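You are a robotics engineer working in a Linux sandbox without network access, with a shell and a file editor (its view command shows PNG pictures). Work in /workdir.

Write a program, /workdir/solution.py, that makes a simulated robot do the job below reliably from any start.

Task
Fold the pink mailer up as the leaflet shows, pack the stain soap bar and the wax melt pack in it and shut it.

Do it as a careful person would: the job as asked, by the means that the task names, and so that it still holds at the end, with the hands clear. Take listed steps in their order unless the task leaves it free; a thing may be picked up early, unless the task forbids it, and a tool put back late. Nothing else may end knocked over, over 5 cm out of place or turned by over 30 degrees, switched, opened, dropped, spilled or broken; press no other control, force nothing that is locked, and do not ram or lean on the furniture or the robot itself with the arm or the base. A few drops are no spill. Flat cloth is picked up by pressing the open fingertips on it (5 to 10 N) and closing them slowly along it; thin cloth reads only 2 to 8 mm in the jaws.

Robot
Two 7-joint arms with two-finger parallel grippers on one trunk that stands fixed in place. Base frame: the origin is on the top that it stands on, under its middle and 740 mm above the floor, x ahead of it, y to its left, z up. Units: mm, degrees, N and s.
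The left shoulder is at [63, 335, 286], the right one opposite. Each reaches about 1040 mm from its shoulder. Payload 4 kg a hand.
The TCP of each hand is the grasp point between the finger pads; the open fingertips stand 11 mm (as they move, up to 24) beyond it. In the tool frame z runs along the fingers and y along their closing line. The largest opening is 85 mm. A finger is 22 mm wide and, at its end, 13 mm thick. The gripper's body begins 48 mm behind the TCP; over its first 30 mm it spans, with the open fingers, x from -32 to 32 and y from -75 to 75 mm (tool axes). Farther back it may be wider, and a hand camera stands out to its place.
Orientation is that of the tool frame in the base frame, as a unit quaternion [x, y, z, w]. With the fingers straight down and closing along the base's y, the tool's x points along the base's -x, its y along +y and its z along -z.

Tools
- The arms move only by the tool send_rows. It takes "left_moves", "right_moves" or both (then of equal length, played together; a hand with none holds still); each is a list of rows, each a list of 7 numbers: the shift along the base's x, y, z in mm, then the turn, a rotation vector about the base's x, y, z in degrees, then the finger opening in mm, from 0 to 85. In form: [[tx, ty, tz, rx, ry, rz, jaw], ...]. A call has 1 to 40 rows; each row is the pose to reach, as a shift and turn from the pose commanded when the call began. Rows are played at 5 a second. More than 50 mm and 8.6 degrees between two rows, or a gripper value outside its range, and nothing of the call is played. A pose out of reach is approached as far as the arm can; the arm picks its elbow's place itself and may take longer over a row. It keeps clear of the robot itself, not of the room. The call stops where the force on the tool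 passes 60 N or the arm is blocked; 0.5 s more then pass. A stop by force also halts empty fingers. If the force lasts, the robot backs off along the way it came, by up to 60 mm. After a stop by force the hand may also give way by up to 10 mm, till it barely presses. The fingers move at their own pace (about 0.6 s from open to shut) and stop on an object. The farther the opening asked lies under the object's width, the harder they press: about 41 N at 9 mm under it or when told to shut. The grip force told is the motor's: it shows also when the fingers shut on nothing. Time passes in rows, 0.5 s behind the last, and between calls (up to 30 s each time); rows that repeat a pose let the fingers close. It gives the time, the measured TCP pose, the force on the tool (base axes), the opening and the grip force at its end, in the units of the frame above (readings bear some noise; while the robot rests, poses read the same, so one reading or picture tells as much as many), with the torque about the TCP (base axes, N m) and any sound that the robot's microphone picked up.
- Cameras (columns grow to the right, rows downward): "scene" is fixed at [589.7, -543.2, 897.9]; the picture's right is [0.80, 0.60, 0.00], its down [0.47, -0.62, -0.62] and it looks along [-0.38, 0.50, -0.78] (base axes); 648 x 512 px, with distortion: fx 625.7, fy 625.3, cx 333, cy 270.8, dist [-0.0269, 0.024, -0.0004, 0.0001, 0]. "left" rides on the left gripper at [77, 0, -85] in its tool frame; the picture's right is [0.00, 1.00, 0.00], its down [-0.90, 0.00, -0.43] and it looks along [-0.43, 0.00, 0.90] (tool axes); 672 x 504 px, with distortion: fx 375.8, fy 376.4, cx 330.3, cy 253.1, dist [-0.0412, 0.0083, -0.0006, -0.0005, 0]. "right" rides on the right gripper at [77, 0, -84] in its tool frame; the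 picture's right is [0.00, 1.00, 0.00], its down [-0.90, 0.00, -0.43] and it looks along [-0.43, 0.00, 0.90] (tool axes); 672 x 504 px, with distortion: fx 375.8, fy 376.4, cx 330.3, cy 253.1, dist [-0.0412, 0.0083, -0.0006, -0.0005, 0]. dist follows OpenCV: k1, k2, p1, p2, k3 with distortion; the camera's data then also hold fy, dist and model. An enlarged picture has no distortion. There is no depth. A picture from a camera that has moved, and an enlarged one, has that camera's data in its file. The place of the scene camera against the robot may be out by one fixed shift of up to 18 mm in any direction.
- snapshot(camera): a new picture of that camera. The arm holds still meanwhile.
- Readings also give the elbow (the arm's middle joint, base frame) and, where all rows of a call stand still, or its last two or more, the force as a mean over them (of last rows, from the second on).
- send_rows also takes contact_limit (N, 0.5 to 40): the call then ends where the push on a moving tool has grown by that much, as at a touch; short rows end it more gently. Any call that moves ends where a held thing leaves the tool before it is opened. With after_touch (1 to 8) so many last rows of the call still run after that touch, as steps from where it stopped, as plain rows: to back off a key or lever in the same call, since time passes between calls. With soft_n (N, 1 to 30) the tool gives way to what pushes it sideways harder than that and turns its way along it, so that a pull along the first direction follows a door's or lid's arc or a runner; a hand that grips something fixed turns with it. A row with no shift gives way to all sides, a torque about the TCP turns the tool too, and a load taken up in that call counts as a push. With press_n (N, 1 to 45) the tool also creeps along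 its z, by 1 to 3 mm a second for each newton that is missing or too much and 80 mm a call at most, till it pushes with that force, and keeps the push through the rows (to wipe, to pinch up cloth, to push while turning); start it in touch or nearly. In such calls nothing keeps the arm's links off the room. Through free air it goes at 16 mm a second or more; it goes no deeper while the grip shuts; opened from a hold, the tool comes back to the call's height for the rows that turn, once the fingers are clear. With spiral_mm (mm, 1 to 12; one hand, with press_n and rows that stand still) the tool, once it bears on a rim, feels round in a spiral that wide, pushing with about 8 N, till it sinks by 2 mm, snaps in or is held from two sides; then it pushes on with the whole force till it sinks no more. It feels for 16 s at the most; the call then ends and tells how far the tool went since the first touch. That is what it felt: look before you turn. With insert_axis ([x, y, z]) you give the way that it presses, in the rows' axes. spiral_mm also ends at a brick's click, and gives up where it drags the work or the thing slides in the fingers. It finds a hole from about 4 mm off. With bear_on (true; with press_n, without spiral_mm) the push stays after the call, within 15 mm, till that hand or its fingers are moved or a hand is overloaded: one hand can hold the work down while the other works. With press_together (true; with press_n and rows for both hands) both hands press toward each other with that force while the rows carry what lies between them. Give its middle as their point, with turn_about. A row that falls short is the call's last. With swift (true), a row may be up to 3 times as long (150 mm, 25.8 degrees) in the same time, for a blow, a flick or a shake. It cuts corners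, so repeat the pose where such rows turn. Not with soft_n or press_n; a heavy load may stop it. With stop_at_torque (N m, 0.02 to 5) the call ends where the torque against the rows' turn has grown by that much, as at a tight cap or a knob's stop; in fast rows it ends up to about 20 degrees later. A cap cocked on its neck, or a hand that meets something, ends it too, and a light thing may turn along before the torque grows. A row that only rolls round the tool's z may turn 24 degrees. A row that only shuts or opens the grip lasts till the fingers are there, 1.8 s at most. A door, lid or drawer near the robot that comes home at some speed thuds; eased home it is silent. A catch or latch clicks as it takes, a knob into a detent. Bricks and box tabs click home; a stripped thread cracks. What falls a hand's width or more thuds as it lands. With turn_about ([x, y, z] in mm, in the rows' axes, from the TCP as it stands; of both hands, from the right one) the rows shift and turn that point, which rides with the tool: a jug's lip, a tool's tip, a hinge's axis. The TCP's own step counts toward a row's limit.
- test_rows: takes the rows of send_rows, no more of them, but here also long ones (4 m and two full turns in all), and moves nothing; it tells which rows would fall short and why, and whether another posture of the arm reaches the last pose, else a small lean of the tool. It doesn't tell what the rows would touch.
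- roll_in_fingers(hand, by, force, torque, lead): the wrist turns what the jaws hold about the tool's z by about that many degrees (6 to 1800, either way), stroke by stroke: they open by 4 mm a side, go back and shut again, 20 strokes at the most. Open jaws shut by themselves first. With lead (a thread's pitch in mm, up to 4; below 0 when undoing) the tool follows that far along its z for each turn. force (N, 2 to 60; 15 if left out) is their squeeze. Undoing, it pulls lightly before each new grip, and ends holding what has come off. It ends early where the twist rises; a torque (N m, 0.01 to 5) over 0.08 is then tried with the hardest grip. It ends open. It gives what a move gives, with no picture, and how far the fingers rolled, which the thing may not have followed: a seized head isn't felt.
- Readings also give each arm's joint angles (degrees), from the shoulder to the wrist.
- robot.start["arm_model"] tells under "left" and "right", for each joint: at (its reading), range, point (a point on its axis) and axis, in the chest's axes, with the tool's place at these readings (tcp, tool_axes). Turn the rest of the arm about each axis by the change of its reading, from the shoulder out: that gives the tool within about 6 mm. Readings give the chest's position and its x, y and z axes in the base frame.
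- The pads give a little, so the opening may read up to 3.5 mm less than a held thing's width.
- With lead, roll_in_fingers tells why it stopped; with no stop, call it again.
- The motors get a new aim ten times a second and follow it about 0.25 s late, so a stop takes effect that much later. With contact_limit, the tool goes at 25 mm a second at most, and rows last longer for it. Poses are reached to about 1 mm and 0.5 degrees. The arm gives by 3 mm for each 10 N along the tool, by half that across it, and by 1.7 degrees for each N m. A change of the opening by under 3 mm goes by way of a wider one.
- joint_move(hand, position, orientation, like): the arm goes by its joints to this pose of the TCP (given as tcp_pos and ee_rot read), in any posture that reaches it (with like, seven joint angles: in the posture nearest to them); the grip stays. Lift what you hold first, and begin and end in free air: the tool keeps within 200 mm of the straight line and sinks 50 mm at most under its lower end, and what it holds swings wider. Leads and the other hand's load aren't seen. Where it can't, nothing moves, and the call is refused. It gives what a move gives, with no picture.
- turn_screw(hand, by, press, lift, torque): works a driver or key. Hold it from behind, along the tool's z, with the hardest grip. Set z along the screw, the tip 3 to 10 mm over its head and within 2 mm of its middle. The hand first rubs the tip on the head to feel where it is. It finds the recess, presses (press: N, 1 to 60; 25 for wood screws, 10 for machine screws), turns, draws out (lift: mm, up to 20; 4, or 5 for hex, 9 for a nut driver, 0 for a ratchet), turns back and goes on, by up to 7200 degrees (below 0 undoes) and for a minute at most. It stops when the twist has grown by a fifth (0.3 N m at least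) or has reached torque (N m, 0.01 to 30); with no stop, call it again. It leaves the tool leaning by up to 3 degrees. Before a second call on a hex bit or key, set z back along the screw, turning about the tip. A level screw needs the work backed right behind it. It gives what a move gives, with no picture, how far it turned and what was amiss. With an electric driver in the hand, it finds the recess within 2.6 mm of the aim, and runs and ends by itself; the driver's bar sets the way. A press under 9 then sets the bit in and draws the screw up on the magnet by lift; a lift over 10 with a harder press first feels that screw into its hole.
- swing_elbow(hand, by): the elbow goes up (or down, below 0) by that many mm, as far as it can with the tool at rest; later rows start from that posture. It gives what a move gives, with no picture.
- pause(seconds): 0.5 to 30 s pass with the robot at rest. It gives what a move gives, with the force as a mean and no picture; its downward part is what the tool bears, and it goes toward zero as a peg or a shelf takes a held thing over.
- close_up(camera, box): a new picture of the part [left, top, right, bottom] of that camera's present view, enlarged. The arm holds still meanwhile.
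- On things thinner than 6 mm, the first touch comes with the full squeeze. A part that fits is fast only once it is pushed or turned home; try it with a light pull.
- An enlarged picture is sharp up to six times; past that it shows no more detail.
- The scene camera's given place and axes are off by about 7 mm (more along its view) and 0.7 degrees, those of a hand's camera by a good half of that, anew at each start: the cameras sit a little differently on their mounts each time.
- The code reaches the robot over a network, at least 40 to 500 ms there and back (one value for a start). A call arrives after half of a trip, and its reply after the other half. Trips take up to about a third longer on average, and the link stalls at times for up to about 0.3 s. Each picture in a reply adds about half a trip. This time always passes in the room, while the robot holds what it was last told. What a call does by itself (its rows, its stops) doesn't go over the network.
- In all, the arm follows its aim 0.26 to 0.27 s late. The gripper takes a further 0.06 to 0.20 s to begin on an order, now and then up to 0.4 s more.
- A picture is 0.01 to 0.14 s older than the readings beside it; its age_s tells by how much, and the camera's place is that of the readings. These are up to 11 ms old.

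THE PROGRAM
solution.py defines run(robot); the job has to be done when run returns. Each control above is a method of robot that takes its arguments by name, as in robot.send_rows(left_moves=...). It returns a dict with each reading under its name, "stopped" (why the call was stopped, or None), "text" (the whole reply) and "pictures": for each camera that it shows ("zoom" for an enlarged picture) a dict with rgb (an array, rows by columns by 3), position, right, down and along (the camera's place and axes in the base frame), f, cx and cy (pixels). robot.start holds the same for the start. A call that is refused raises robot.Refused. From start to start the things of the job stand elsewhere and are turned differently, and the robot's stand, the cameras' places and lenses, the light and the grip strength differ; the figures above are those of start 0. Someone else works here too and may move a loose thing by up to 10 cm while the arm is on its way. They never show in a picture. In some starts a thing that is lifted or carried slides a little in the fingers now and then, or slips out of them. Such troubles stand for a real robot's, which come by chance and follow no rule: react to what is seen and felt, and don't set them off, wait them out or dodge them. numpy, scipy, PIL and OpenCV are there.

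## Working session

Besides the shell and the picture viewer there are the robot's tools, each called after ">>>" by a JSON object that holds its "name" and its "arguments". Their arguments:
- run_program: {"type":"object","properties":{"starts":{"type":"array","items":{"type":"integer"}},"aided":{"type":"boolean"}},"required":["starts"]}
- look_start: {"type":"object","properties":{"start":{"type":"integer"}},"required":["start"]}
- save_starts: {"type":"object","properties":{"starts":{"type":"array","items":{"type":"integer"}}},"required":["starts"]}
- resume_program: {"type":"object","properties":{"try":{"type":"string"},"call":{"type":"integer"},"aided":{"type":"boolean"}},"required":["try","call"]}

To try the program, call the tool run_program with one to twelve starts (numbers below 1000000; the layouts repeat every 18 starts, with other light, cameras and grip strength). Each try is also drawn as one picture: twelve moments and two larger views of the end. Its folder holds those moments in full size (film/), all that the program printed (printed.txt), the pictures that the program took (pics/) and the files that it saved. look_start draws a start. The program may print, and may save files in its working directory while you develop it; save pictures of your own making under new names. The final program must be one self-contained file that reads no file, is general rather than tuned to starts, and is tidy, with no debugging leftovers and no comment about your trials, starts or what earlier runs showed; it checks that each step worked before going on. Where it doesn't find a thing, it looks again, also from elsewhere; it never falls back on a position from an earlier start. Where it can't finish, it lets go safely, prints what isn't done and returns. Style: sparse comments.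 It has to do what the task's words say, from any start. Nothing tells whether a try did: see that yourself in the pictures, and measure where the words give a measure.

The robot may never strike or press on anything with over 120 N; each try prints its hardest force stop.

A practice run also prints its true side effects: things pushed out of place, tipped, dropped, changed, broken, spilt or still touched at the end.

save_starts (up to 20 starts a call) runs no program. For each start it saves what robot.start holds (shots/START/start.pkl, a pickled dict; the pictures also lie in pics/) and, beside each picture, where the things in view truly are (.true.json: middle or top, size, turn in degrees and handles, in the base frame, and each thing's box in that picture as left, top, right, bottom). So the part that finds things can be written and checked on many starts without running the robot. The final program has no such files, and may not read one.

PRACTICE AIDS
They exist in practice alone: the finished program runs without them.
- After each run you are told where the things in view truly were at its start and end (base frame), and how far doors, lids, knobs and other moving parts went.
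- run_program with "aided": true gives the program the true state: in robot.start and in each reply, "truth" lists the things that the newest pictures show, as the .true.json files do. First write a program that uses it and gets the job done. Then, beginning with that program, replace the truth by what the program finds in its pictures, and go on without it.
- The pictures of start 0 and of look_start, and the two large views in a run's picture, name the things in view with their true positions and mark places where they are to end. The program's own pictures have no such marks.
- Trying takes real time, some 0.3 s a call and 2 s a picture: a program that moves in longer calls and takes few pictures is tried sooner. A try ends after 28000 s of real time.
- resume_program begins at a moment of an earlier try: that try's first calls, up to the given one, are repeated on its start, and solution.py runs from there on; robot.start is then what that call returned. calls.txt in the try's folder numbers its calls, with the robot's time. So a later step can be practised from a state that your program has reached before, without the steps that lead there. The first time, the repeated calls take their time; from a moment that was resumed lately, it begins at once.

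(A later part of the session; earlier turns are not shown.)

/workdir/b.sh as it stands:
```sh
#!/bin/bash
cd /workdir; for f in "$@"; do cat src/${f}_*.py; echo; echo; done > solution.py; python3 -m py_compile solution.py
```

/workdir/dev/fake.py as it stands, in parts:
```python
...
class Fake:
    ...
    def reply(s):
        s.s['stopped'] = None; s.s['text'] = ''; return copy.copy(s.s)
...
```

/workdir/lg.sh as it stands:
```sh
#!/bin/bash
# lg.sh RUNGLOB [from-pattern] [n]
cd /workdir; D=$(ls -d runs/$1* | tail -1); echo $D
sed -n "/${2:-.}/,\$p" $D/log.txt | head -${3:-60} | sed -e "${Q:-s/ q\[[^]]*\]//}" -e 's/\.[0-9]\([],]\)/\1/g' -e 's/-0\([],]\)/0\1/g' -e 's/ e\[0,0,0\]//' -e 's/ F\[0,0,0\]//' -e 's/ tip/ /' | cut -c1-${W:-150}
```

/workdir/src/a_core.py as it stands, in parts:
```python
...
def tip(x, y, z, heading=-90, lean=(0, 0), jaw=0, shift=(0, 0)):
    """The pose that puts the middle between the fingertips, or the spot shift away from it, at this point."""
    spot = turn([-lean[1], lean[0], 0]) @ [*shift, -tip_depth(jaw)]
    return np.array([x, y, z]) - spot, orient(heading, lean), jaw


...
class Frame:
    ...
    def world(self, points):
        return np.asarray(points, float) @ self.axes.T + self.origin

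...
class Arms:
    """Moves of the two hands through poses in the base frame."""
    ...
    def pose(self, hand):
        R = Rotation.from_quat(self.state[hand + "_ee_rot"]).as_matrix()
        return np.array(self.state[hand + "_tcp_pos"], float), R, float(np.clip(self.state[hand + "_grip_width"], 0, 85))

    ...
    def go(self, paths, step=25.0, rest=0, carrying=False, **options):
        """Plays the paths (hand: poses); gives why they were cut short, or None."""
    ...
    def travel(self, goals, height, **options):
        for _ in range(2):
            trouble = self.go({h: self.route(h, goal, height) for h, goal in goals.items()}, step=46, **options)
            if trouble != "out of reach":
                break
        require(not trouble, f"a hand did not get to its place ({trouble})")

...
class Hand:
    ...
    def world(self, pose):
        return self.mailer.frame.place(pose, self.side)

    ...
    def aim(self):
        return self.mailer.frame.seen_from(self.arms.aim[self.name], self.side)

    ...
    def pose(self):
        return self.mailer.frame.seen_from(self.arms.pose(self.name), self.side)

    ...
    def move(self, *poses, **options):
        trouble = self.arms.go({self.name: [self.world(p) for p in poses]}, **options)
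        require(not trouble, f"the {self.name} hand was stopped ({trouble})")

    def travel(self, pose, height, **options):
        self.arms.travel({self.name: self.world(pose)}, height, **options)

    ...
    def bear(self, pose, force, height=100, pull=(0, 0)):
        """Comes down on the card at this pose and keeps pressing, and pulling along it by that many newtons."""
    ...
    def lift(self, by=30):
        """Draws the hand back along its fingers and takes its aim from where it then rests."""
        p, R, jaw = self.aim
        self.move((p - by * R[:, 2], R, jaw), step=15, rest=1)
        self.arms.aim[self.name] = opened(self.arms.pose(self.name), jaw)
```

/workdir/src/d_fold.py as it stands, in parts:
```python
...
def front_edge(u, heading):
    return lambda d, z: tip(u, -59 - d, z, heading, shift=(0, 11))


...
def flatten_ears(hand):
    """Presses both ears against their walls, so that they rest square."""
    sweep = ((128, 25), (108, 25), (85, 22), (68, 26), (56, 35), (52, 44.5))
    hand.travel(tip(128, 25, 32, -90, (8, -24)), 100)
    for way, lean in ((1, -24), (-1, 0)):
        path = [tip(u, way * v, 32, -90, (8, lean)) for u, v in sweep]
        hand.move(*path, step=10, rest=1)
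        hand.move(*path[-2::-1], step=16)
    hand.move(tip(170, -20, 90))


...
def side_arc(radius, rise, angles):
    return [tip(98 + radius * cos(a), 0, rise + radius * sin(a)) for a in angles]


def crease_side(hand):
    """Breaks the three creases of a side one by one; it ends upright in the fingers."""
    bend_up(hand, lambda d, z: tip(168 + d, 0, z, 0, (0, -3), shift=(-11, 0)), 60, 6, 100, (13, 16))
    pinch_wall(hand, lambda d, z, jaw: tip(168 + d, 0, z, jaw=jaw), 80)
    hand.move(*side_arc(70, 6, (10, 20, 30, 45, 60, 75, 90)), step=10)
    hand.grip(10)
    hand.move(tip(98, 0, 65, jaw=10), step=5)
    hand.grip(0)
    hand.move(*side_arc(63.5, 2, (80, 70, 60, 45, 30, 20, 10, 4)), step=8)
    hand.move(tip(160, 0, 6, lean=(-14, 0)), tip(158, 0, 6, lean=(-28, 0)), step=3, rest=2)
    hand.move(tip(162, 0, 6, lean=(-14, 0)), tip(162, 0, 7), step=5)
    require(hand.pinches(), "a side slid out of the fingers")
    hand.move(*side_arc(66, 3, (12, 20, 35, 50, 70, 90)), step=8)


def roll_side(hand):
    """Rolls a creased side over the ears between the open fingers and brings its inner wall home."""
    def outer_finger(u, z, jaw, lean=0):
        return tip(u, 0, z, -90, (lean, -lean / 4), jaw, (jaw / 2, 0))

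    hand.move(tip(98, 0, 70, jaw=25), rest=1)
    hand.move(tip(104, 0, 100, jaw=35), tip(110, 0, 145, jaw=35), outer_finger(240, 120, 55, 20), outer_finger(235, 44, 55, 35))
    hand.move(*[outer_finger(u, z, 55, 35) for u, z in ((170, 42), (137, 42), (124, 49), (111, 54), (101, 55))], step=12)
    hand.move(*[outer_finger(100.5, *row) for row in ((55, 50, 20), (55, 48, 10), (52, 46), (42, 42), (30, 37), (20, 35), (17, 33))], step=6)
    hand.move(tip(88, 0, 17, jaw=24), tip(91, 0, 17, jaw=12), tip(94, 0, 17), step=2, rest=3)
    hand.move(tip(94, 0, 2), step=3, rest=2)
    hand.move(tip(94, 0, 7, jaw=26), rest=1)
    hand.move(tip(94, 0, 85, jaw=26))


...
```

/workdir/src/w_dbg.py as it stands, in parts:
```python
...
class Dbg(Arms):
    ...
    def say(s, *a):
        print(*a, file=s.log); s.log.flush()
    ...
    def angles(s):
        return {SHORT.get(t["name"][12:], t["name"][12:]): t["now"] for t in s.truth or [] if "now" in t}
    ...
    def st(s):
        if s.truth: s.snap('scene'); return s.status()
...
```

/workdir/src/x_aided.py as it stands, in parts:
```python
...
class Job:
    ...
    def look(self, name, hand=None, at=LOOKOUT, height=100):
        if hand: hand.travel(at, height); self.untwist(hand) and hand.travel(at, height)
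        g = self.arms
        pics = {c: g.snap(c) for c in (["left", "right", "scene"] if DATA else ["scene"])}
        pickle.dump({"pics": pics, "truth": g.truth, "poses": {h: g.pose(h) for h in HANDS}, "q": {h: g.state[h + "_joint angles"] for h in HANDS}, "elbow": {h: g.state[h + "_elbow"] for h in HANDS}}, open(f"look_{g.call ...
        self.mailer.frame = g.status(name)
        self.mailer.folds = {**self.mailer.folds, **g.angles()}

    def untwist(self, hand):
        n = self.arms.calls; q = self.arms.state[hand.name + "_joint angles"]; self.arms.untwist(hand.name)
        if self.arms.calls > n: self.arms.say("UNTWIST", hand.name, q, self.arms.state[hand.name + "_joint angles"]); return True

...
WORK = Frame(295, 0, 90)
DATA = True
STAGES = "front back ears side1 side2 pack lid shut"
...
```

```bash
cd /workdir && for s in 0 4 9 10; do ./lg.sh 069_start$s '== creased1' 26 | grep -v ' w0.0 $\| w85.[0-9] $'; done
```

```text
runs/069_start0
  == creased1 #127 B=65 F=64 lbe=68 lfe=67 rbe=72 rfe=72 ri=3 ro=58 rt=27 [297, -31] 90.0 tilt 3
#128 t231 r [-105,-19,95] w84.9 
#129 t232 r [-105,0,83] w84.9 
#130 t236 r [-105,-1,56] e[0,-1,2] F[0,-1,8] w40.8 lbe=66 rbe=84 rfe=84
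  == clamped #133 lbe=66 lfe=66 lo=3 rbe=84 rfe=84 ri=3 ro=57 rt=27 [297, -31] 90.0 tilt 3
#134 t238 l [98,0,71] F[1,0,0] w25.2 ri=14 rt=17 lfe=64 ro=78 lbe=63 rbe=88 rfe=88
#135 t241 l [212,-1,60] w55.1 ri=23 rt=24 ro=40 F=87 B=87
#136 t244 l [78,0,71] e[0,1,0] F[1,0,1] w55.1 rt=37 ri=36 ro=88 lfe=62 lbe=62
#137 t248 l [84,0,18] w33.3 ri=72 rt=82
#138 t251 l [95,0,18] e[0,0,1] F[0,1,2] w9.2 ri=111 ro=90 rt=69 rfe=90 B=89
   SOUND 139 heard: click, click
#139 t253 l [95,0,14] e[0,0,12] F[3,4,29] w9.2 ri=100 rt=80 F=89
#140 t254 l [96,0,7] F[-1,0,0] w26.1 
#141 t255 l [97,-1,85] e[1,0,0] w26.1 
  == rolled1 #144 lbe=63 lfe=63 rbe=90 rfe=90 ri=100 ro=90 rt=80 [296, -33] 90.0 tilt 0
#147 t259 l [94,0,70] e[-1,0,9] F[2,1,20] w0.0 rt=84 ri=96 rbe=90
#148 t260 l [93,0,70] e[-1,0,8] F[2,2,26] w0.0 rt=90 ri=90
#150 t263 r [-112,0,102] w40.2 
  == seated1 #154 B=89 F=89 lfe=62 rbe=90 rfe=90 ri=89 ro=90 rt=91 [296, -33] 90.0 tilt 0
###### side2 154
#155 t268 r [-126,21,46] e[2,-2,14] F[1,0,39] w0.0 lbe=64
#156 t272 r [-53,43,33] F[-1,-2,0] w0.0 rt=92 lbe=172 ri=88 B=87
runs/069_start4
  == creased1 #127 B=64 F=64 lbe=68 lfe=66 rbe=68 rfe=68 ro=50 rt=38 [296, -36] 90.0 tilt 3
#128 t234 r [-105,-20,93] e[0,0,-1] F[1,0,0] w84.8 
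#129 t235 r [-105,-1,80] e[0,-1,-3] w84.8 
#130 t239 r [-105,-1,56] e[0,0,2] F[0,0,8] w40.4 lbe=66 rfe=83 rbe=83 lo=4
  == clamped #133 lbe=66 lfe=65 lo=4 rbe=84 rfe=83 ro=49 rt=38 [296, -37] 90.0 tilt 3
#134 t240 l [98,-1,68] e[0,-1,-1] F[1,0,1] w25.4 ri=-4 lfe=60 lbe=61 ro=77 rfe=88 rbe=88 lo=1
#135 t244 l [212,-2,61] e[0,-1,1] F[-1,0,0] w55.4 ri=9 rt=44 ro=37 B=89 F=88
#136 t247 l [78,-2,71] F[1,-1,0] w55.6 rt=53 ri=20 ro=88
#137 t250 l [84,1,16] w31.5 ri=58 rt=97
#138 t253 l [95,0,17] F[1,0,5] w9.1 ri=107 ro=90 rt=73
   SOUND 139 heard: click, click
#139 t255 l [95,0,16] e[0,0,14] F[7,4,39] w9.1 ri=100 rt=80
#140 t256 l [96,0,5] e[1,0,-1] w26.0 
#141 t257 l [96,1,83] e[1,0,-1] w26.0 
  == rolled1 #144 lbe=61 lfe=61 rbe=90 rfe=90 ri=99 ro=90 rt=81 [297, -38] 90.0 tilt 0
#147 t261 l [95,-1,70] e[0,0,9] F[0,0,22] w0.0 rt=82 ri=97 rfe=90 rbe=90
#148 t262 l [94,-1,70] e[0,0,9] F[0,1,26] w0.0 rt=87 ri=93
#149 t264 r [-112,1,102] e[0,1,0] F[0,0,1] w39.4 
#150 t268 r [-190,-27,120] e[0,-1,0] w0.2 
  == seated1 #153 B=90 F=89 lfe=60 rbe=90 rfe=90 ri=92 ro=90 rt=87 [297, -38] 90.0 tilt 0
###### side2 153
#154 t270 r [-127,24,47] e[0,0,15] F[0,0,42] w0.2 
#155 t273 r [-53,42,31] e[0,-2,0] F[-1,-1,0] w0.2 lbe=172
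#156 t275 r [-127,24,32] e[1,-1,0] w0.2 lbe=90
runs/069_start9
  == creased1 #132 B=64 F=65 lbe=68 lfe=68 rbe=68 rfe=69 ri=20 ro=51 rt=19 [297, -42] 90.0 tilt 0
#135 t267 r [-105,-1,57] e[0,-1,3] F[0,0,8] w40.3 lfe=66 lbe=67 rbe=82 rfe=82
  == clamped #138 lbe=67 lfe=66 rbe=82 rfe=82 ri=20 ro=50 rt=20 [297, -42] 90.0 tilt 0
#139 t269 l [100,0,74] e[1,0,4] F[5,0,12] w27.9 ri=7 rt=49 ro=67 rbe=86 rfe=86
#140 t272 l [214,0,59] e[2,1,0] w54.8 ri=24 rt=28 ro=40 F=86 B=85
#141 t275 l [79,0,70] e[0,1,-1] w55.4 rt=38 ri=38 ro=87 rfe=89 rbe=89
#142 t279 l [85,1,17] e[1,0,0] w33.4 ri=77 rt=78
#143 t282 l [95,1,17] F[-2,0,2] w9.3 ri=111 ro=90 rt=69 lbe=65 B=88
   SOUND 144 heard: click, click
#144 t284 l [95,0,12] e[0,0,10] F[1,3,27] w9.3 ri=100 rt=81 lfe=65
#145 t285 l [97,0,6] e[1,0,0] w26.5 
#146 t287 l [97,1,85] e[0,1,0] w26.5 L=-0
  == rolled1 #149 lbe=65 lfe=64 rbe=90 rfe=90 ri=99 ro=90 rt=80 [297, -44] 90.0 tilt 0
#153 t293 l [95,1,70] e[0,0,9] F[1,3,26] w0.0 rt=83 ri=97
#155 t296 r [-111,0,103] F[0,0,1] w38.9 lbe=63 F=88
#156 t300 r [-190,-25,120] w0.1 
  == seated1 #159 B=88 F=87 lfe=63 rbe=90 rfe=90 ri=96 ro=90 rt=83 [297, -44] 90.0 tilt 0
###### side2 159
#160 t302 r [-126,21,46] e[1,-2,13] F[0,0,40] w0.1 lbe=65
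#161 t305 r [-52,43,32] F[0,-2,1] w0.1 lbe=172
runs/069_start10
  == creased1 #127 B=65 F=65 lbe=68 lfe=69 rbe=70 rfe=70 ri=5 ro=53 rt=29 [293, -36] 90.0 tilt 3
#129 t254 r [-104,0,83] e[0,0,-1] w84.7 
#130 t258 r [-104,-1,55] e[0,-1,2] F[-1,0,8] w41.5 lbe=67 rfe=85 rbe=84 lo=3
  == clamped #133 lbe=67 lfe=68 lo=3 rbe=84 rfe=86 ri=6 ro=52 rt=29 [293, -37] 90.0 tilt 3
#134 t261 l [98,0,70] e[0,1,0] w25.5 lfe=65 lbe=64 ro=78 rbe=88 rfe=88 lo=1
#135 t264 l [213,-1,59] w55.5 ri=17 rt=33 ro=40 F=89 B=88
#136 t268 l [79,-1,71] F[1,0,0] w55.5 rt=44 ri=30 ro=87
#137 t272 l [84,-1,17] F[-1,0,0] w36.9 ri=67 rt=86 lbe=63
#138 t275 l [95,0,18] F[2,-1,2] w9.2 ri=109 ro=90 rt=71 lfe=63 F=91
   SOUND 139 heard: click, click
#139 t277 l [95,-1,12] e[0,0,10] F[5,2,26] w9.2 ri=99 rt=82
#140 t278 l [95,-1,7] w26.2 
#141 t280 l [96,0,86] e[1,0,1] w26.2 
  == rolled1 #144 lbe=62 lfe=63 rbe=90 rfe=90 ri=98 ro=90 rt=81 [293, -37] 90.0 tilt 0
#147 t285 l [94,0,70] e[0,0,9] F[2,3,24] w0.0 ri=97 rbe=90
#148 t287 l [94,0,70] e[0,0,8] F[1,2,27] w0.0 rt=86 ri=94
#150 t290 r [-113,-1,102] w39.6 lbe=61
#151 t294 r [-190,-25,121] w0.1 B=90
  == seated1 #154 B=90 F=91 lfe=62 rbe=90 rfe=90 ri=94 ro=90 rt=86 [293, -37] 90.0 tilt 0
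###### side2 154
#155 t297 r [-126,24,47] e[1,-1,15] F[0,0,40] w0.1 lbe=63
#156 t300 r [-52,44,32] F[0,-1,-1] w0.1 lbe=172 B=85
```

```bash
cd /workdir
./lg.sh 069_start10 'grasp wax' 40 | grep -v '=='
python3 - <<'E'
p='src/d_fold.py'; s=open(p).read()
s=s.replace("hand.move(*side_arc(66, 3, (12, 20, 35, 50, 70, 90)), step=8)","hand.move(*side_arc(66, 3, (12, 20, 35, 48, 58)), step=8)")
s=s.replace('''    hand.move(tip(98, 0, 70, jaw=25), rest=1)
''','''    hand.move(*side_arc(66, 3, (70, 80, 90)), step=8)
    hand.move(tip(98, 0, 70, jaw=25), rest=1)
''').replace('it ends upright in the fingers','it ends half raised in the fingers')
s=s.replace("sweep = ((128, 25), (108, 25),","sweep = ((146, 25), (108, 25),").replace("hand.travel(tip(128, 25, 32, -90, (8, -24)), 100)","hand.travel(tip(146, 25, 32, -90, (8, -24)), 100)")
s=s.replace("hand.move(tip(94, 0, 2), step=3, rest=2)","hand.move(tip(94, 0, 5), step=3, rest=2)")
open(p,'w').write(s)
E
./b.sh a d w x; python3 dev/fake.py 10 | tail -3
```

```text
runs/069_start10
grasp wax melt pack left 30.0 20
#233 t437 l [249,-32,108] e[-1,0,1] w78.2 rt=39
#234 t441 l [-279,198,58] e[-2,0,1] w78.2 B=53 L=-1
#238 t444 l [-279,197,17] e[-2,0,0] w78.2 
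#239 t446 l [-279,201,7] e[-2,0,1] w0.0 
#240 t447 l [-279,200,48] e[-2,-1,2] w0.0 
#241 t451 l [225,18,98] e[-2,0,1] F[-1,0,0] w0.0 ri=48 ro=38 rfe=69 lo=7
#242 t455 l [-55,-9,28] e[-2,0,0] w0.0 B=57
#243 t456 l [-56,-10,12] e[-2,-1,1] w0.0 
#244 t458 l [-55,-12,16] e[-2,-1,1] w58.2 lfe=53 F=71
#245 t462 l [226,16,101] e[-1,-1,0] F[1,0,0] w50.2 
#246 t463 l [165,8,121] e[-3,-1,1] w0.0 
wax melt pack [-373.   65.   10.] -1.0 0
###### lid 249
#250 t466 r [-93,-35,82] e[2,0,2] w0.0 
#251 t468 r [-93,-36,64] e[2,0,2] w0.0 
#252 t469 r [-93,-35,46] e[2,0,-16] w0.0 
#256 t474 l [116,59,180] e[-2,-1,1] w49.5 F=66
#257 t475 l [116,63,145] e[-2,0,1] w49.5 
#258 t477 l [114,65,142] e[-2,0,1] w0.0 
FAILED a wing of the lid was not caught
call 18 right leeway -15 d 286 [ -79.  -17. -179.] go travel
calls 228 clock 471
```

>>> {"name": "run_program", "arguments": {"starts": [0,9,10], "aided": true}}

```text
start 0: the program ran to its end; ended at 290 s after 165 calls; force stops 1, the hardest at 69 N; side effects: gift box right inner is still touched; picture: runs/070_start0/film.png
truly, at the start (base frame, mm): pink mailer middle [222.0, -108.0, 2.0], turned 119.0 degrees; stain soap bar middle [91.0, 199.0, 10.0], turned 8.0 degrees; pink mailer inside top [218.0, -110.0, 3.0], turned 119.0 degrees; wax melt pack middle [199.0, -401.0, 10.0], turned 131.0 degrees; pink mailer left front ear middle [358.0, -171.0, 2.0], turned to -0.0 degrees (shut 90.0, open 0.0); pink mailer front wall middle [301.0, -65.0, 2.0], turned to 0.0 degrees (shut 90.0, open 0.0); pink mailer left inner wall middle [318.0, -283.0, 2.0], turned to 0.0 degrees (shut 90.0, open 0.0); pink mailer right front ear middle [241.0, 41.0, 2.0], turned to -0.0 degrees (shut 90.0, open 0.0);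 pink mailer left outer wall middle [284.0, -222.0, 2.0], turned to -0.0 degrees (shut 90.0, open 0.0); pink mailer left wall top middle [301.0, -253.0, 2.0], turned to 0.0 degrees (shut 90.0, open 0.0)
truly, at the end (base frame, mm): pink mailer middle [291.0, -20.0, 2.0], turned 90.0 degrees; stain soap bar middle [91.0, 199.0, 10.0], turned 8.0 degrees; pink mailer inside top [287.0, -20.0, 3.0], turned 90.0 degrees; wax melt pack middle [199.0, -401.0, 10.0], turned 131.0 degrees; pink mailer right inner wall middle [291.0, 59.0, 64.0], turned to 75.7 degrees (shut 90.0, open 0.0); pink mailer right wall top middle [291.0, 91.0, 66.0], turned to 36.0 degrees (shut 90.0, open 0.0); pink mailer right front ear middle [342.0, 51.0, 32.0], turned to 159.0 degrees (shut 90.0, open 0.0); pink mailer right outer wall middle [291.0, 86.0, 32.0], turned to 77.4 degrees (shut 90.0, open 0.0); pink mailer front wall middle [351.0, -20.0, 33.0], turned to 87.0 degrees (shut 90.0, open 0.0); pink mailer right back ear middle [253.0, 70.0, 35.0], turned to 102.6 degrees (shut 90.0, open 0.0); pink mailer back wall middle [227.0, -20.0, 33.0], turned to 81.3 degrees (shut 90.0, open 0.0); pink mailer left front ear middle [325.0, -115.0, 33.0], turned to 90.0 degrees (shut 90.0, open 0.0); pink mailer lid middle [213.0, -20.0, 120.0], turned to -0.9 degrees (shut 90.0, open 0.0); pink mailer left wall top middle [291.0, -185.0, 2.0], turned to -0.1 degrees (shut 90.0, open 0.0); pink mailer right lid wing middle [213.0, 91.0, 121.0], turned to 0.1 degrees (shut 90.0, open 0.0); pink mailer left lid wing middle [212.0, -130.0, 121.0], turned to -1.4 degrees (shut 90.0, open 0.0)
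truly, parts that move: pink mailer left front ear turns from 90 (shut) to 0 (open) degrees: -0 at the start, -9.1 to 172 on the way, 90 at the end; pink mailer front wall turns from 90 (shut) to 0 (open) degrees: 0 at the start, -0.7 to 142.7 on the way, 87 at the end; pink mailer left inner wall turns from 90 (shut) to 0 (open) degrees: 0 at the start, 0 to 1.3 on the way, 0.9 at the end; pink mailer right front ear turns from 90 (shut) to 0 (open) degrees: -0 at the start, -9.1 to 161.5 on the way, 159 at the end; pink mailer left outer wall turns from 90 (shut) to 0 (open) degrees: -0 at the start, -0.3 to 3.3 on the way, 0.2 at the end; pink mailer left wall top turns from 90 (shut) to 0 (open) degrees: 0 at the start, -1.2 to 0 on the way, -0.1 at the end; pink mailer right inner wall turns from 90 (shut) to 0 (open) degrees: 0 at the start, -3.3 to 110 on the way, 75.7 at the end; pink mailer right wall top turns from 90 (shut) to 0 (open) degrees: 0 at the start, -3 to 91.1 on the way, 36 at the end
FAILED side2 a hand did not get to its place (stopped in row 5 (left hand): the force on the tool passed its limit at 69 N (the readings are from after the stop); the commanded pose is now the measured one)

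start 9: the program ran to its end; ended at 33 s after 19 calls; force stops 1, the hardest at 60 N; side effects: gift box is still touched; picture: runs/070_start9/film.png
truly, at the start (base frame, mm): pink mailer middle [229.0, 4.0, 2.0], turned 75.0 degrees; stain soap bar middle [178.0, 354.0, 10.0], turned -17.0 degrees; wax melt pack middle [69.0, -220.0, 10.0], turned -32.0 degrees; pink mailer left front ear middle [283.0, -136.0, 2.0], turned to -0.0 degrees (shut 90.0, open 0.0); pink mailer front wall middle [316.0, -20.0, 2.0], turned to 0.0 degrees (shut 90.0, open 0.0); pink mailer right inner wall middle [281.0, 196.0, 2.0], turned to 0.0 degrees (shut 90.0, open 0.0); pink mailer right wall top middle [272.0, 163.0, 2.0], turned to 0.0 degrees (shut 90.0, open 0.0); pink mailer right front ear middle [346.0, 97.0, 2.0], turned to -0.0 degrees (shut 90.0, open 0.0); pink mailer left outer wall middle [195.0, -122.0, 2.0], turned to -0.0 degrees (shut 90.0, open 0.0); pink mailer left wall top middle [186.0, -155.0, 2.0], turned to 0.0 degrees (shut 90.0, open 0.0); pink mailer left inner wall middle [177.0, -188.0, 2.0], turned to 0.0 degrees (shut 90.0, open 0.0); pink mailer right outer wall middle [263.0, 129.0, 2.0], turned to -0.0 degrees (shut 90.0, open 0.0)
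truly, at the end (base frame, mm): pink mailer middle [226.0, 5.0, 2.0], turned 76.0 degrees; stain soap bar middle [178.0, 354.0, 10.0], turned -17.0 degrees; pink mailer inside top [222.0, 6.0, 3.0], turned 76.0 degrees; wax melt pack middle [69.0, -220.0, 10.0], turned -32.0 degrees; pink mailer back wall middle [138.0, 26.0, 2.0], turned to 0.0 degrees (shut 90.0, open 0.0); pink mailer front wall middle [313.0, -17.0, 2.0], turned to 0.8 degrees (shut 90.0, open 0.0); pink mailer right front ear middle [342.0, 101.0, 2.0], turned to 0.0 degrees (shut 90.0, open 0.0); pink mailer left outer wall middle [195.0, -122.0, 2.0], turned to 0.1 degrees (shut 90.0, open 0.0); pink mailer left back ear middle [110.0, -92.0, 2.0], turned to 0.2 degrees (shut 90.0, open 0.0); pink mailer right outer wall middle [257.0, 131.0, 2.0], turned to 0.3 degrees (shut 90.0, open 0.0); pink mailer right back ear middle [168.0, 144.0, 2.0], turned to 0.4 degrees (shut 90.0, open 0.0); pink mailer lid middle [52.0, 48.0, 2.0], turned to -0.1 degrees (shut 90.0, open 0.0); pink mailer left wall top middle [186.0, -155.0, 2.0], turned to -0.0 degrees (shut 90.0, open 0.0); pink mailer left front ear middle [283.0, -135.0, 2.0], turned to 0.0 degrees (shut 90.0, open 0.0); pink mailer right wall top middle [266.0, 165.0, 2.0], turned to -0.0 degrees (shut 90.0, open 0.0); pink mailer left lid wing middle [24.0, -59.0, 2.0], turned to -0.0 degrees (shut 90.0, open 0.0)
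truly, parts that move: pink mailer left front ear turns from 90 (shut) to 0 (open) degrees: -0 at the start, -0 to -0 on the way, 0 at the end; pink mailer front wall turns from 90 (shut) to 0 (open) degrees: 0 at the start, 0 to 0.8 on the way, 0.8 at the end; pink mailer right inner wall turns from 90 (shut) to 0 (open) degrees: 0 at the start, 0 to 0 on the way, 0 at the end; pink mailer right wall top turns from 90 (shut) to 0 (open) degrees: 0 at the start, 0 to 0 on the way, -0 at the end; pink mailer right front ear turns from 90 (shut) to 0 (open) degrees: -0 at the start, -0 to -0 on the way, 0 at the end; pink mailer left outer wall turns from 90 (shut) to 0 (open) degrees: -0 at the start, -0 to 0.1 on the way, 0.1 at the end; pink mailer left wall top turns from 90 (shut) to 0 (open) degrees: 0 at the start, 0 to 0 on the way, -0 at the end; pink mailer left inner wall turns from 90 (shut) to 0 (open) degrees: 0 at the start, 0 to 0 on the way, 0 at the end
FAILED front the left hand was stopped (stopped in row 4 (right hand): the force on the tool passed its limit at 60 N (the readings are from after the stop); the commanded pose is now the measured one)

start 10: the program ran to its end; ended at 493 s after 262 calls; force stops 1, the hardest at 60 N; side effects: gift box flap is still touched; gift box right dust is still touched; gift box left side is still touched; gift box left roll is still touched; picture: runs/070_start10/film.png
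truly, at the start (base frame, mm): pink mailer middle [214.0, 93.0, 2.0], turned 112.0 degrees; stain soap bar middle [166.0, 394.0, 10.0], turned -157.0 degrees; pink mailer inside top [210.0, 92.0, 3.0], turned 112.0 degrees; wax melt pack middle [89.0, -202.0, 10.0], turned -3.0 degrees; pink mailer left front ear middle [343.0, 15.0, 2.0], turned to -0.0 degrees (shut 90.0, open 0.0); pink mailer front wall middle [298.0, 128.0, 2.0], turned to 0.0 degrees (shut 90.0, open 0.0); pink mailer left outer wall middle [264.0, -27.0, 2.0], turned to -0.0 degrees (shut 90.0, open 0.0); pink mailer left wall top middle [277.0, -59.0, 2.0], turned to 0.0 degrees (shut 90.0, open 0.0); pink mailer left inner wall middle [290.0, -91.0, 2.0], turned to 0.0 degrees (shut 90.0, open 0.0); pink mailer left back ear middle [178.0, -53.0, 2.0], turned to 0.0 degrees (shut 90.0, open 0.0); pink mailer right front ear middle [250.0, 239.0, 2.0], turned to -0.0 degrees (shut 90.0, open 0.0); pink mailer back wall middle [130.0, 59.0, 2.0], turned to -0.0 degrees (shut 90.0, open 0.0); pink mailer right outer wall middle [165.0, 213.0, 2.0], turned to -0.0 degrees (shut 90.0, open 0.0); pink mailer right wall top middle [151.0, 246.0, 2.0], turned to 0.0 degrees (shut 90.0, open 0.0); pink mailer left lid wing middle [90.0, -77.0, 2.0], turned to 0.0 degrees (shut 90.0, open 0.0)
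truly, at the end (base frame, mm): pink mailer middle [175.0, 217.0, 3.0], turned 87.0 degrees; stain soap bar middle [173.0, 266.0, 14.0], turned -173.0 degrees; pink mailer inside top [171.0, 217.0, 4.0], turned 87.0 degrees; wax melt pack middle [132.0, 99.0, 25.0], turned -6.0 degrees; pink mailer left wall top middle [170.0, 122.0, 64.0], turned to 90.5 degrees (shut 90.0, open 0.0); pink mailer tuck flap middle [98.0, 218.0, 207.0], turned to -10.0 degrees (shut 90.0, open 0.0); pink mailer left front ear middle [206.0, 121.0, 34.0], turned to 90.6 degrees (shut 90.0, open 0.0); pink mailer left inner wall middle [170.0, 126.0, 33.0], turned to 89.3 degrees (shut 90.0, open 0.0); pink mailer left outer wall middle [170.0, 119.0, 33.0], turned to 90.3 degrees (shut 90.0, open 0.0); pink mailer lid middle [109.0, 218.0, 123.0], turned to -0.8 degrees (shut 90.0, open 0.0); pink mailer left back ear middle [136.0, 123.0, 33.0], turned to 89.8 degrees (shut 90.0, open 0.0); pink mailer right lid wing middle [120.0, 328.0, 126.0], turned to 16.0 degrees (shut 90.0, open 0.0); pink mailer front wall middle [236.0, 214.0, 34.0], turned to 84.5 degrees (shut 90.0, open 0.0); pink mailer left lid wing middle [103.0, 108.0, 122.0], turned to -0.9 degrees (shut 90.0, open 0.0); pink mailer right wall top middle [179.0, 312.0, 67.0], turned to 89.7 degrees (shut 90.0, open 0.0); pink mailer back wall middle [114.0, 219.0, 34.0], turned to 87.1 degrees (shut 90.0, open 0.0)
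truly, parts that move: pink mailer left front ear turns from 90 (shut) to 0 (open) degrees: -0 at the start, -9.9 to 172 on the way, 90.6 at the end; pink mailer front wall turns from 90 (shut) to 0 (open) degrees: 0 at the start, -0.8 to 143 on the way, 84.5 at the end; pink mailer left outer wall turns from 90 (shut) to 0 (open) degrees: -0 at the start, -0.2 to 90.4 on the way, 90.3 at the end; pink mailer left wall top turns from 90 (shut) to 0 (open) degrees: 0 at the start, -2.8 to 90.8 on the way, 90.5 at the end; pink mailer left inner wall turns from 90 (shut) to 0 (open) degrees: 0 at the start, -13.8 to 109.6 on the way, 89.3 at the end; pink mailer left back ear turns from 90 (shut) to 0 (open) degrees: 0 at the start, -11.1 to 172 on the way, 89.8 at the end; pink mailer right front ear turns from 90 (shut) to 0 (open) degrees: -0 at the start, -9.9 to 133.4 on the way, 89.5 at the end; pink mailer back wall turns from 90 (shut) to 0 (open) degrees: -0 at the start, -0.6 to 142.9 on the way, 87.1 at the end
FAILED lid a hand did not get to its place (out of reach)
```

```bash
cd /workdir && ./lg.sh 070_start9 '^plan' 12 | tail -9; ./lg.sh 070_start0 '== creased1' 16 | grep -v ' w0.0 $\| w85.[0-9] $';  Q='s/xx//' ./lg.sh 070_start10 '== tray' 44
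```

```text
#5 t8 l [201,2,276] e[0,2,0] F[1,0,0] w0.0 
UNTWIST left [-68, -11, -86, 122, -13, 58, 4] [-9, -4, -4, 100, 0, 84, 5]
  == flat #9  [228, 3] 75.0 tilt 0
#10 t21 r [-1,28,16] e[-1,2,1] w0.0 
#11 t22 r [-1,27,5] e[0,2,11] F[-6,2,30] w0.0 
#12 t24 r [-1,27,5] e[0,2,11] F[-6,1,34] w0.0 
#13 t25 r [-1,27,5] e[4,4,0] F[1,8,33] w0.0 
#14 t29 l [61,-139,14] e[0,1,0] F[-1,0,0] w0.0 
#15 t31 l [60,-133,0] e[0,-6,3] F[1,-8,3] w0.0 
runs/070_start0
  == creased1 #127 B=64 F=65 lbe=68 lfe=66 rbe=68 rfe=68 ri=8 ro=41 rt=39 [297, -11] 90.0 tilt 3
#128 t235 r [-105,-19,95] F[-1,0,0] w84.8 
#129 t236 r [-105,1,83] e[0,0,-1] w84.8 
#130 t240 r [-104,0,56] e[0,0,2] F[-1,0,9] w41.2 rfe=79 rbe=80
  == clamped #133 lbe=67 lfe=65 lo=3 rbe=80 rfe=79 ri=9 ro=40 rt=39 [297, -12] 90.3 tilt 3
#134 t242 l [97,0,70] F[2,0,0] w2.7 ri=-3 rt=3 lbe=63 lfe=62 ro=90 rfe=90 rbe=90
#135 t243 l [98,-1,71] F[0,0,1] w25.1 ri=11 rt=22 ro=79
#136 t247 l [212,0,61] e[0,1,1] w55.1 ri=22 rt=30 ro=40 B=88 F=88
#137 t250 l [78,0,71] e[0,1,0] F[1,1,0] w55.1 rt=40 ri=33 ro=88
#138 t254 l [83,1,18] F[2,0,1] w33.2 ri=71 rt=82
#139 t256 l [95,1,18] e[0,1,1] F[1,0,2] w9.3 ri=110 ro=90 rt=70 lw=-2
#140 t258 l [95,1,18] e[0,1,12] F[4,5,33] w9.3 
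#141 t259 l [96,0,7] w26.1 F=90
#142 t260 l [95,0,86] e[0,0,1] w26.1 ri=63 rt=39 rbe=86 rfe=86 ro=50 L=-1
  == rolled1 #145 lbe=62 lfe=62 rbe=86 rfe=86 ri=63 ro=50 rt=39 [297, -14] 90.3 tilt 0
#146 t262 l [94,1,82] e[0,1,0] w0.3 ri=70 rfe=85 rt=43 rbe=84 ro=38
runs/070_start10
  == tray #216 B=88 F=84 lfe=90 li=96 lo=90 lt=83 rfe=90 ri=90 ro=90 rt=90 [340, 153] 95.9 tilt 24
###### pack 216
grasp stain soap bar left 56.66666666666667 30
#217 t421 l [178,-66,109] e[5,-4,2] w78.6 q[12,36,37,107,-15,68,25] 
#218 t424 l [218,98,58] e[4,-5,2] w78.6 q[1,36,39,136,-20,47,32] 
  == over #221 B=89 F=84 lo=90 lt=83 rbe=90 rfe=90 ri=90 rt=90 [333, 223] 107.8 tilt 0
#222 t426 l [218,97,18] e[4,-6,2] F[0,1,0] w78.6 q[-4,43,33,136,-26,40,36] 
#223 t428 l [218,101,11] e[4,-5,2] w50.1 q[-4,43,33,137,-26,39,36] 
#224 t429 l [218,102,52] e[4,-5,2] F[0,0,-1] w50.1 q[1,36,39,136,-20,47,32] 
#225 t432 l [255,-35,102] e[4,-4,2] F[1,0,-1] w50.1 q[1,35,41,112,-15,65,30] 
#226 t435 l [36,-2,33] e[5,-4,2] F[0,0,1] w50.1 q[25,41,31,117,-32,57,9] 
#227 t437 l [36,-3,27] e[5,-4,12] F[1,3,27] w50.1 q[27,42,31,117,-31,56,6] 
#228 t439 l [37,-4,30] e[6,-4,14] w58.3 q[28,42,32,116,-30,56,5] ri=89 rt=91
    ["left hand out of reach, approached as far as the arm can: row 1 (row 1: the arm can't take that pose from this posture; short by 0.0 mm and 3.0 
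#229 t443 l [249,-31,88] e[-1,0,-12] w50.3 q[1,36,40,114,-15,62,30] 
#230 t445 l [189,-25,108] e[0,0,-11] w0.0 q[3,20,38,127,-22,52,32] 
  == packed #233 B=89 F=84 lt=83 rbe=90 rfe=90 ri=89 ro=90 rt=91 [333, 223] 107.8 tilt 0
stain soap bar [37.  3. 13.] -161.0 0
grasp wax melt pack left 30.0 20
#234 t448 l [249,-33,94] e[-1,0,-12] w78.0 q[1,32,40,118,-16,57,31] 
#235 t452 l [-131,58,56] e[-5,0,0] F[1,-1,19] w78.7 q[84,50,17,80,-36,64,-50] lt=86 li=93 B=88 L=2
  == over #238 B=88 F=84 lfe=90 li=93 lo=90 lt=86 rfe=90 ri=89 ro=90 rt=90 [134, -70] 96.2 tilt 5
#239 t455 l [-114,48,11] e[0,0,-4] F[0,0,3] w78.1 q[84,55,16,80,-36,62,-49] li=89 lt=91 L=-1
    ['stopped in row 3 (left hand): the force on the tool passed its limit at 60 N (the readings are from after the stop); the commanded pose is now t
#240 t461 l [-121,47,9] e[-1,0,2] F[0,0,6] w61.1 q[84,54,16,80,-37,61,-48] 
#241 t462 l [-121,46,44] e[2,0,-2] F[0,0,-1] w61.1 q[84,51,16,80,-35,65,-50] 
#242 t466 l [-39,39,95] e[0,0,-1] w0.0 q[58,15,27,142,-27,45,-14] lt=88 li=91 rw=9
    ['the left upper arm leant on something, up to 14 N']
#243 t470 l [-318,29,25] e[2,0,-2] w0.0 q[75,42,15,104,-40,49,-39] 
#244 t471 l [-319,28,9] e[1,-1,-1] w0.0 q[75,44,15,105,-42,48,-37] 
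#245 t473 l [-319,27,14] e[1,0,-1] w58.3 q[75,44,15,105,-42,48,-37] 
#246 t477 l [-36,36,99] e[2,-1,-1] w50.4 q[57,15,28,142,-27,45,-13] 
#247 t478 l [-96,32,118] e[2,0,-1] w0.0 q[70,4,22,143,-26,36,-32] 
  == packed #250 B=87 F=84 lfe=90 li=91 lo=90 lt=88 ri=90 rt=90 rw=9 [176, 218] 87.1 tilt 0
wax melt pack [-121.   38.   25.] -6.0 90
###### lid 250
#251 t482 r [-93,-36,79] F[-3,-1,0] w0.0 q[69,45,28,94,-51,71,-19] 
#252 t484 r [-92,-36,71] e[2,0,9] F[-2,0,16] w0.0 q[68,46,27,94,-52,70,-19] 
#253 t485 r [-92,-36,71] e[2,0,8] F[-5,1,23] w0.0 q[68,46,27,94,-52,71,-19] 
#254 t487 r [-93,-36,71] e[2,0,0] F[0,0,24] w0.0 q[68,46,27,94,-52,70,-18] lt=90
  == wing1 #257 B=87 F=84 lfe=90 li=90 lo=90 lt=90 ri=90 rt=90 rw=9 [175, 218] 86.8 tilt 0
#258 t491 l [24,31,179] e[-99,-20,0] F[-3,-7,0] w48.4 q[18,-18,7,144,-13,59,-55] T=-10 rw=16
    ["left hand out of reach, approached as far as the arm can: row 9 (row 9: the arm would meet the robot's body; short by 21.0 mm and 7.0 degrees)",
#259 t492 l [25,31,180] e[-99,-20,1] F[-4,-6,0] w48.4 q[18,-19,7,144,-13,59,-55] 
```

```bash
cd /workdir && ./lg.sh 070_start10 '== creased2' 20 ; ./lg.sh 070_start9 '#15' 4;  ./lg.sh 069_start9 '#13 ' 6; ./lg.sh 069_start0 '== flat' 9 | tail -6; ./lg.sh 070_start0 '== flat' 9 | tail -6;  ./lg.sh 070_start10 '== flat' 9 | tail -6
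```

```text
runs/070_start10
  == creased2 #193 B=89 F=84 lbe=90 lfe=91 li=21 lo=33 lt=32 rfe=90 ri=90 ro=90 rt=90 [294, 2] 89.7 tilt 4
#194 t384 r [-104,-2,70] e[-1,0,0] F[0,0,2] w3.2 li=-14 lt=22 lo=83
#195 t385 r [-104,-2,70] e[0,-1,0] F[0,0,-1] w24.9 li=7 lt=36 lo=71
#196 t388 r [-218,-5,60] e[0,-1,0] w55.3 li=12 lt=39 lo=34
#197 t392 r [-84,-3,72] e[0,-1,0] F[-1,0,0] w55.8 lt=51 li=27 lo=82
#198 t396 r [-90,-2,17] F[2,-1,0] w33.7 li=72 lo=89 lt=87 lfe=89
#199 t399 r [-95,-2,18] e[1,-1,0] F[5,0,0] w9.2 li=110 lt=70
   SOUND 200 heard: click, click
#200 t401 r [-95,-2,14] e[1,-2,9] F[2,3,25] w9.2 li=100 lt=80
#201 t402 r [-98,-1,7] e[0,-1,0] F[0,1,0] w26.5 
#202 t404 r [-98,-1,85] e[0,-1,0] w26.5 
  == rolled2 #205 F=84 lbe=90 lfe=90 li=100 lo=90 lt=80 rbe=90 rfe=90 ri=90 ro=90 rt=90 [293, 5] 90.0 tilt 1
#206 t406 r [-96,0,83] F[-1,0,0] w0.0 
#207 t408 r [-96,-1,80] F[-1,0,0] w0.0 
#208 t409 r [-96,0,70] e[0,0,9] F[-1,2,21] w0.0 lo=90
#209 t411 r [-96,0,70] e[0,0,9] F[-3,3,27] w0.0 
#210 t412 r [-97,0,70] e[1,-2,0] F[0,0,26] w0.0 
#211 t414 l [54,-3,81] e[-6,1,-17] F[-14,1,-6] w0.0 lt=82 li=98
#212 t416 r [-133,-4,108] e[-2,1,-16] w0.0 
#213 t418 l [52,13,122] e[7,-3,2] w0.0 
runs/070_start9
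#15 t31 l [60,-133,0] e[0,-6,3] F[1,-8,3] w0.0 
#16 t32 l [58,-136,0] e[0,-14,-19] F[-1,0,0] w0.0 
    ['stopped in row 4 (right hand): the force on the tool passed its limit at 60 N (the readings are from after the stop); the commanded pose is now 
FAILED the left hand was stopped (stopped in row 4 (right hand): the force on the tool passed its limit at 60 N (the readings are from after the stop)
runs/069_start9
#13 t25 r [-1,27,5] e[4,4,0] F[1,8,34] w0.0 
#14 t29 l [60,-139,15] e[0,1,1] w0.0 
#15 t31 l [60,-133,0] e[0,-6,2] F[1,-8,3] w0.0 
#16 t33 l [61,-128,22] e[1,-9,3] F[3,-16,0] w0.0 F=20
#17 t35 l [61,-109,50] e[1,-5,3] F[2,-7,5] w0.0 F=53
#18 t36 l [59,-140,3] e[0,0,1] w0.0 F=22
#10 t17 l [30,25,5] e[0,0,10] F[5,-1,35] w0.0 
#11 t19 l [30,24,5] e[-4,6,0] F[0,6,33] w0.0 
#12 t22 r [-29,-141,14] w0.6 
#13 t24 r [-30,-133,0] e[0,-6,2] F[0,-7,4] w0.6 
#14 t26 r [-29,-130,20] e[-1,-11,2] F[-3,-14,0] w0.6 F=19
#15 t27 r [-29,-111,49] e[0,-7,3] F[-3,-10,5] w0.6 F=50
#10 t17 l [30,24,5] e[0,-1,10] F[5,-2,35] w0.0 
#11 t19 l [30,24,5] e[-3,7,0] F[0,6,33] w0.0 
#12 t21 r [-29,-141,14] w0.6 
#13 t24 r [-30,-133,0] e[0,-6,2] F[0,-7,4] w0.6 
#14 t26 r [-29,-129,21] e[-1,-11,2] F[-3,-16,0] w0.6 F=19
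#15 t27 r [-29,-110,49] e[-1,-7,4] F[-3,-10,6] w0.6 F=51
#10 t17 r [-30,25,5] e[0,0,11] F[-5,4,34] w0.0 
#11 t18 r [-30,25,5] e[3,2,0] F[0,7,35] w0.0 
#12 t21 l [31,-141,14] w0.0 
#13 t23 l [29,-133,0] e[0,-6,3] F[1,-9,7] w0.0 
#14 t25 l [27,-129,21] e[0,-9,1] F[4,-18,1] w0.0 F=19
#15 t27 l [28,-110,50] e[0,-6,2] F[3,-10,7] w0.0 F=52
```

```bash
cd /workdir && ./lg.sh 070_start10 '#18[6-9]' 6; cat > src/y_exp.py <<'E'
def run(robot):
    job = Job(robot); g = job.arms
    job.look("start")
    hand = job.left; o = hand.other
    g.travel({h.name: h.world(tip(200, 0, 200, -90)) for h in job.hands}, 300)
    for h in job.hands: job.untwist(h)
    for name, hold, force in (("v27", tip(0, 27, 3, 45, (18, 5)), 35), ("v27", tip(0, 27, 3, 45, (18, 5)), 35), ("v0", tip(0, 0, 3, 45, (18, 8)), 35), ("v0", tip(0, 0, 3, 45, (18, 8)), 28)):
        job.mailer.frame = g.st()
        try:
            o.bear(hold, force, 150, (0, -8))
            at = front_edge(60, -90)
            hand.travel(at(71, 14), 150); hand.move(at(71, -3), at(56, -3), step=6)
            for d, z in ((53, -4), (50, -4), (50, -2), (50, 0), (50, 2), (50, 4), (50, 6), (50, 8)):
                Arms.go(g, {hand.name: [hand.world(at(d, z))]}, step=6)
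                g.say(name, d, z, "push", hand.force.round(), "give", (hand.pose[0] - hand.aim[0]).round(1), "holder", o.force.round(), (o.pose[0] - hold[0]).round(1), round(g.angles().get("F", -1), 1), (g.reply["stopped"] or "")[:30])
                if g.reply["stopped"]: break
            hand.move(at(71, 10))
        except (Failed, robot.Refused) as e: g.say("X", e)
        hand.other.lift(40)
    g.st()
E
sed -i 's/^DATA = True/DATA = False/' src/x_aided.py; ./b.sh a d w x y
```

```text
runs/070_start10
#186 t374 r [-134,-2,60] e[-1,0,0] F[-2,0,0] w2.8 li=6 lt=30 lo=56
#187 t376 l [27,-3,19] e[0,3,-15] w0.0 li=20 lt=32 lo=35
#188 t377 l [78,1,81] w0.0 
#189 t379 l [79,1,62] w0.0 
#190 t380 l [78,1,44] e[0,0,-17] w0.0 
  == creased2 #193 B=89 F=84 lbe=90 lfe=91 li=21 lo=33 lt=32 rfe=90 ri=90 ro=90 rt=90 [294, 2] 89.7 tilt 4
```

>>> {"name": "run_program", "arguments": {"starts": [9], "aided": true}}

```text
start 9: the program ran to its end; ended at 102 s after 73 calls; force stops 0; side effects: none; picture: runs/071_start9/film.png
truly, at the start (base frame, mm): pink mailer middle [229.0, 4.0, 2.0], turned 75.0 degrees; stain soap bar middle [178.0, 354.0, 10.0], turned -17.0 degrees; wax melt pack middle [69.0, -220.0, 10.0], turned -32.0 degrees; pink mailer left front ear middle [283.0, -136.0, 2.0], turned to -0.0 degrees (shut 90.0, open 0.0); pink mailer front wall middle [316.0, -20.0, 2.0], turned to 0.0 degrees (shut 90.0, open 0.0); pink mailer right inner wall middle [281.0, 196.0, 2.0], turned to 0.0 degrees (shut 90.0, open 0.0); pink mailer right wall top middle [272.0, 163.0, 2.0], turned to 0.0 degrees (shut 90.0, open 0.0); pink mailer right front ear middle [346.0, 97.0, 2.0], turned to -0.0 degrees (shut 90.0, open 0.0); pink mailer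 left outer wall middle [195.0, -122.0, 2.0], turned to -0.0 degrees (shut 90.0, open 0.0); pink mailer left wall top middle [186.0, -155.0, 2.0], turned to 0.0 degrees (shut 90.0, open 0.0); pink mailer left inner wall middle [177.0, -188.0, 2.0], turned to 0.0 degrees (shut 90.0, open 0.0); pink mailer right outer wall middle [263.0, 129.0, 2.0], turned to -0.0 degrees (shut 90.0, open 0.0)
truly, at the end (base frame, mm): pink mailer middle [232.0, -13.0, 2.0], turned 77.0 degrees; stain soap bar middle [178.0, 354.0, 10.0], turned -17.0 degrees; pink mailer inside top [228.0, -12.0, 3.0], turned 77.0 degrees; wax melt pack middle [69.0, -220.0, 10.0], turned -32.0 degrees; pink mailer right front ear middle [346.0, 85.0, 2.0], turned to 0.2 degrees (shut 90.0, open 0.0); pink mailer front wall middle [320.0, -33.0, 2.0], turned to 0.1 degrees (shut 90.0, open 0.0); pink mailer back wall middle [143.0, 8.0, 2.0], turned to 0.0 degrees (shut 90.0, open 0.0); pink mailer left outer wall middle [202.0, -139.0, 2.0], turned to 0.1 degrees (shut 90.0, open 0.0); pink mailer left back ear middle [117.0, -111.0, 2.0], turned to 0.0 degrees (shut 90.0, open 0.0); pink mailer left front ear middle [291.0, -151.0, 2.0], turned to 0.0 degrees (shut 90.0, open 0.0); pink mailer left wall top middle [194.0, -173.0, 2.0], turned to -0.1 degrees (shut 90.0, open 0.0); pink mailer right outer wall middle [261.0, 114.0, 2.0], turned to 0.0 degrees (shut 90.0, open 0.0); pink mailer right back ear middle [172.0, 125.0, 2.0], turned to 0.2 degrees (shut 90.0, open 0.0); pink mailer right wall top middle [269.0, 148.0, 2.0], turned to -0.0 degrees (shut 90.0, open 0.0); pink mailer lid middle [57.0, 28.0, 2.0], turned to -0.0 degrees (shut 90.0, open 0.0); pink mailer left inner wall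 middle [187.0, -207.0, 2.0], turned to -0.1 degrees (shut 90.0, open 0.0)
truly, parts that move: pink mailer left front ear turns from 90 (shut) to 0 (open) degrees: -0 at the start, -0 to -0 on the way, 0 at the end; pink mailer front wall turns from 90 (shut) to 0 (open) degrees: 0 at the start, 0 to 9.7 on the way, 0.1 at the end; pink mailer right inner wall turns from 90 (shut) to 0 (open) degrees: 0 at the start, 0 to 0 on the way, 0 at the end; pink mailer right wall top turns from 90 (shut) to 0 (open) degrees: 0 at the start, 0 to 0 on the way, -0 at the end; pink mailer right front ear turns from 90 (shut) to 0 (open) degrees: -0 at the start, -0 to 0.2 on the way, 0.2 at the end; pink mailer left outer wall turns from 90 (shut) to 0 (open) degrees: -0 at the start, -0 to 0.8 on the way, 0.1 at the end; pink mailer left wall top turns from 90 (shut) to 0 (open) degrees: 0 at the start, -0.1 to 0 on the way, -0.1 at the end; pink mailer left inner wall turns from 90 (shut) to 0 (open) degrees: 0 at the start, -0.1 to 0 on the way, -0.1 at the end
```

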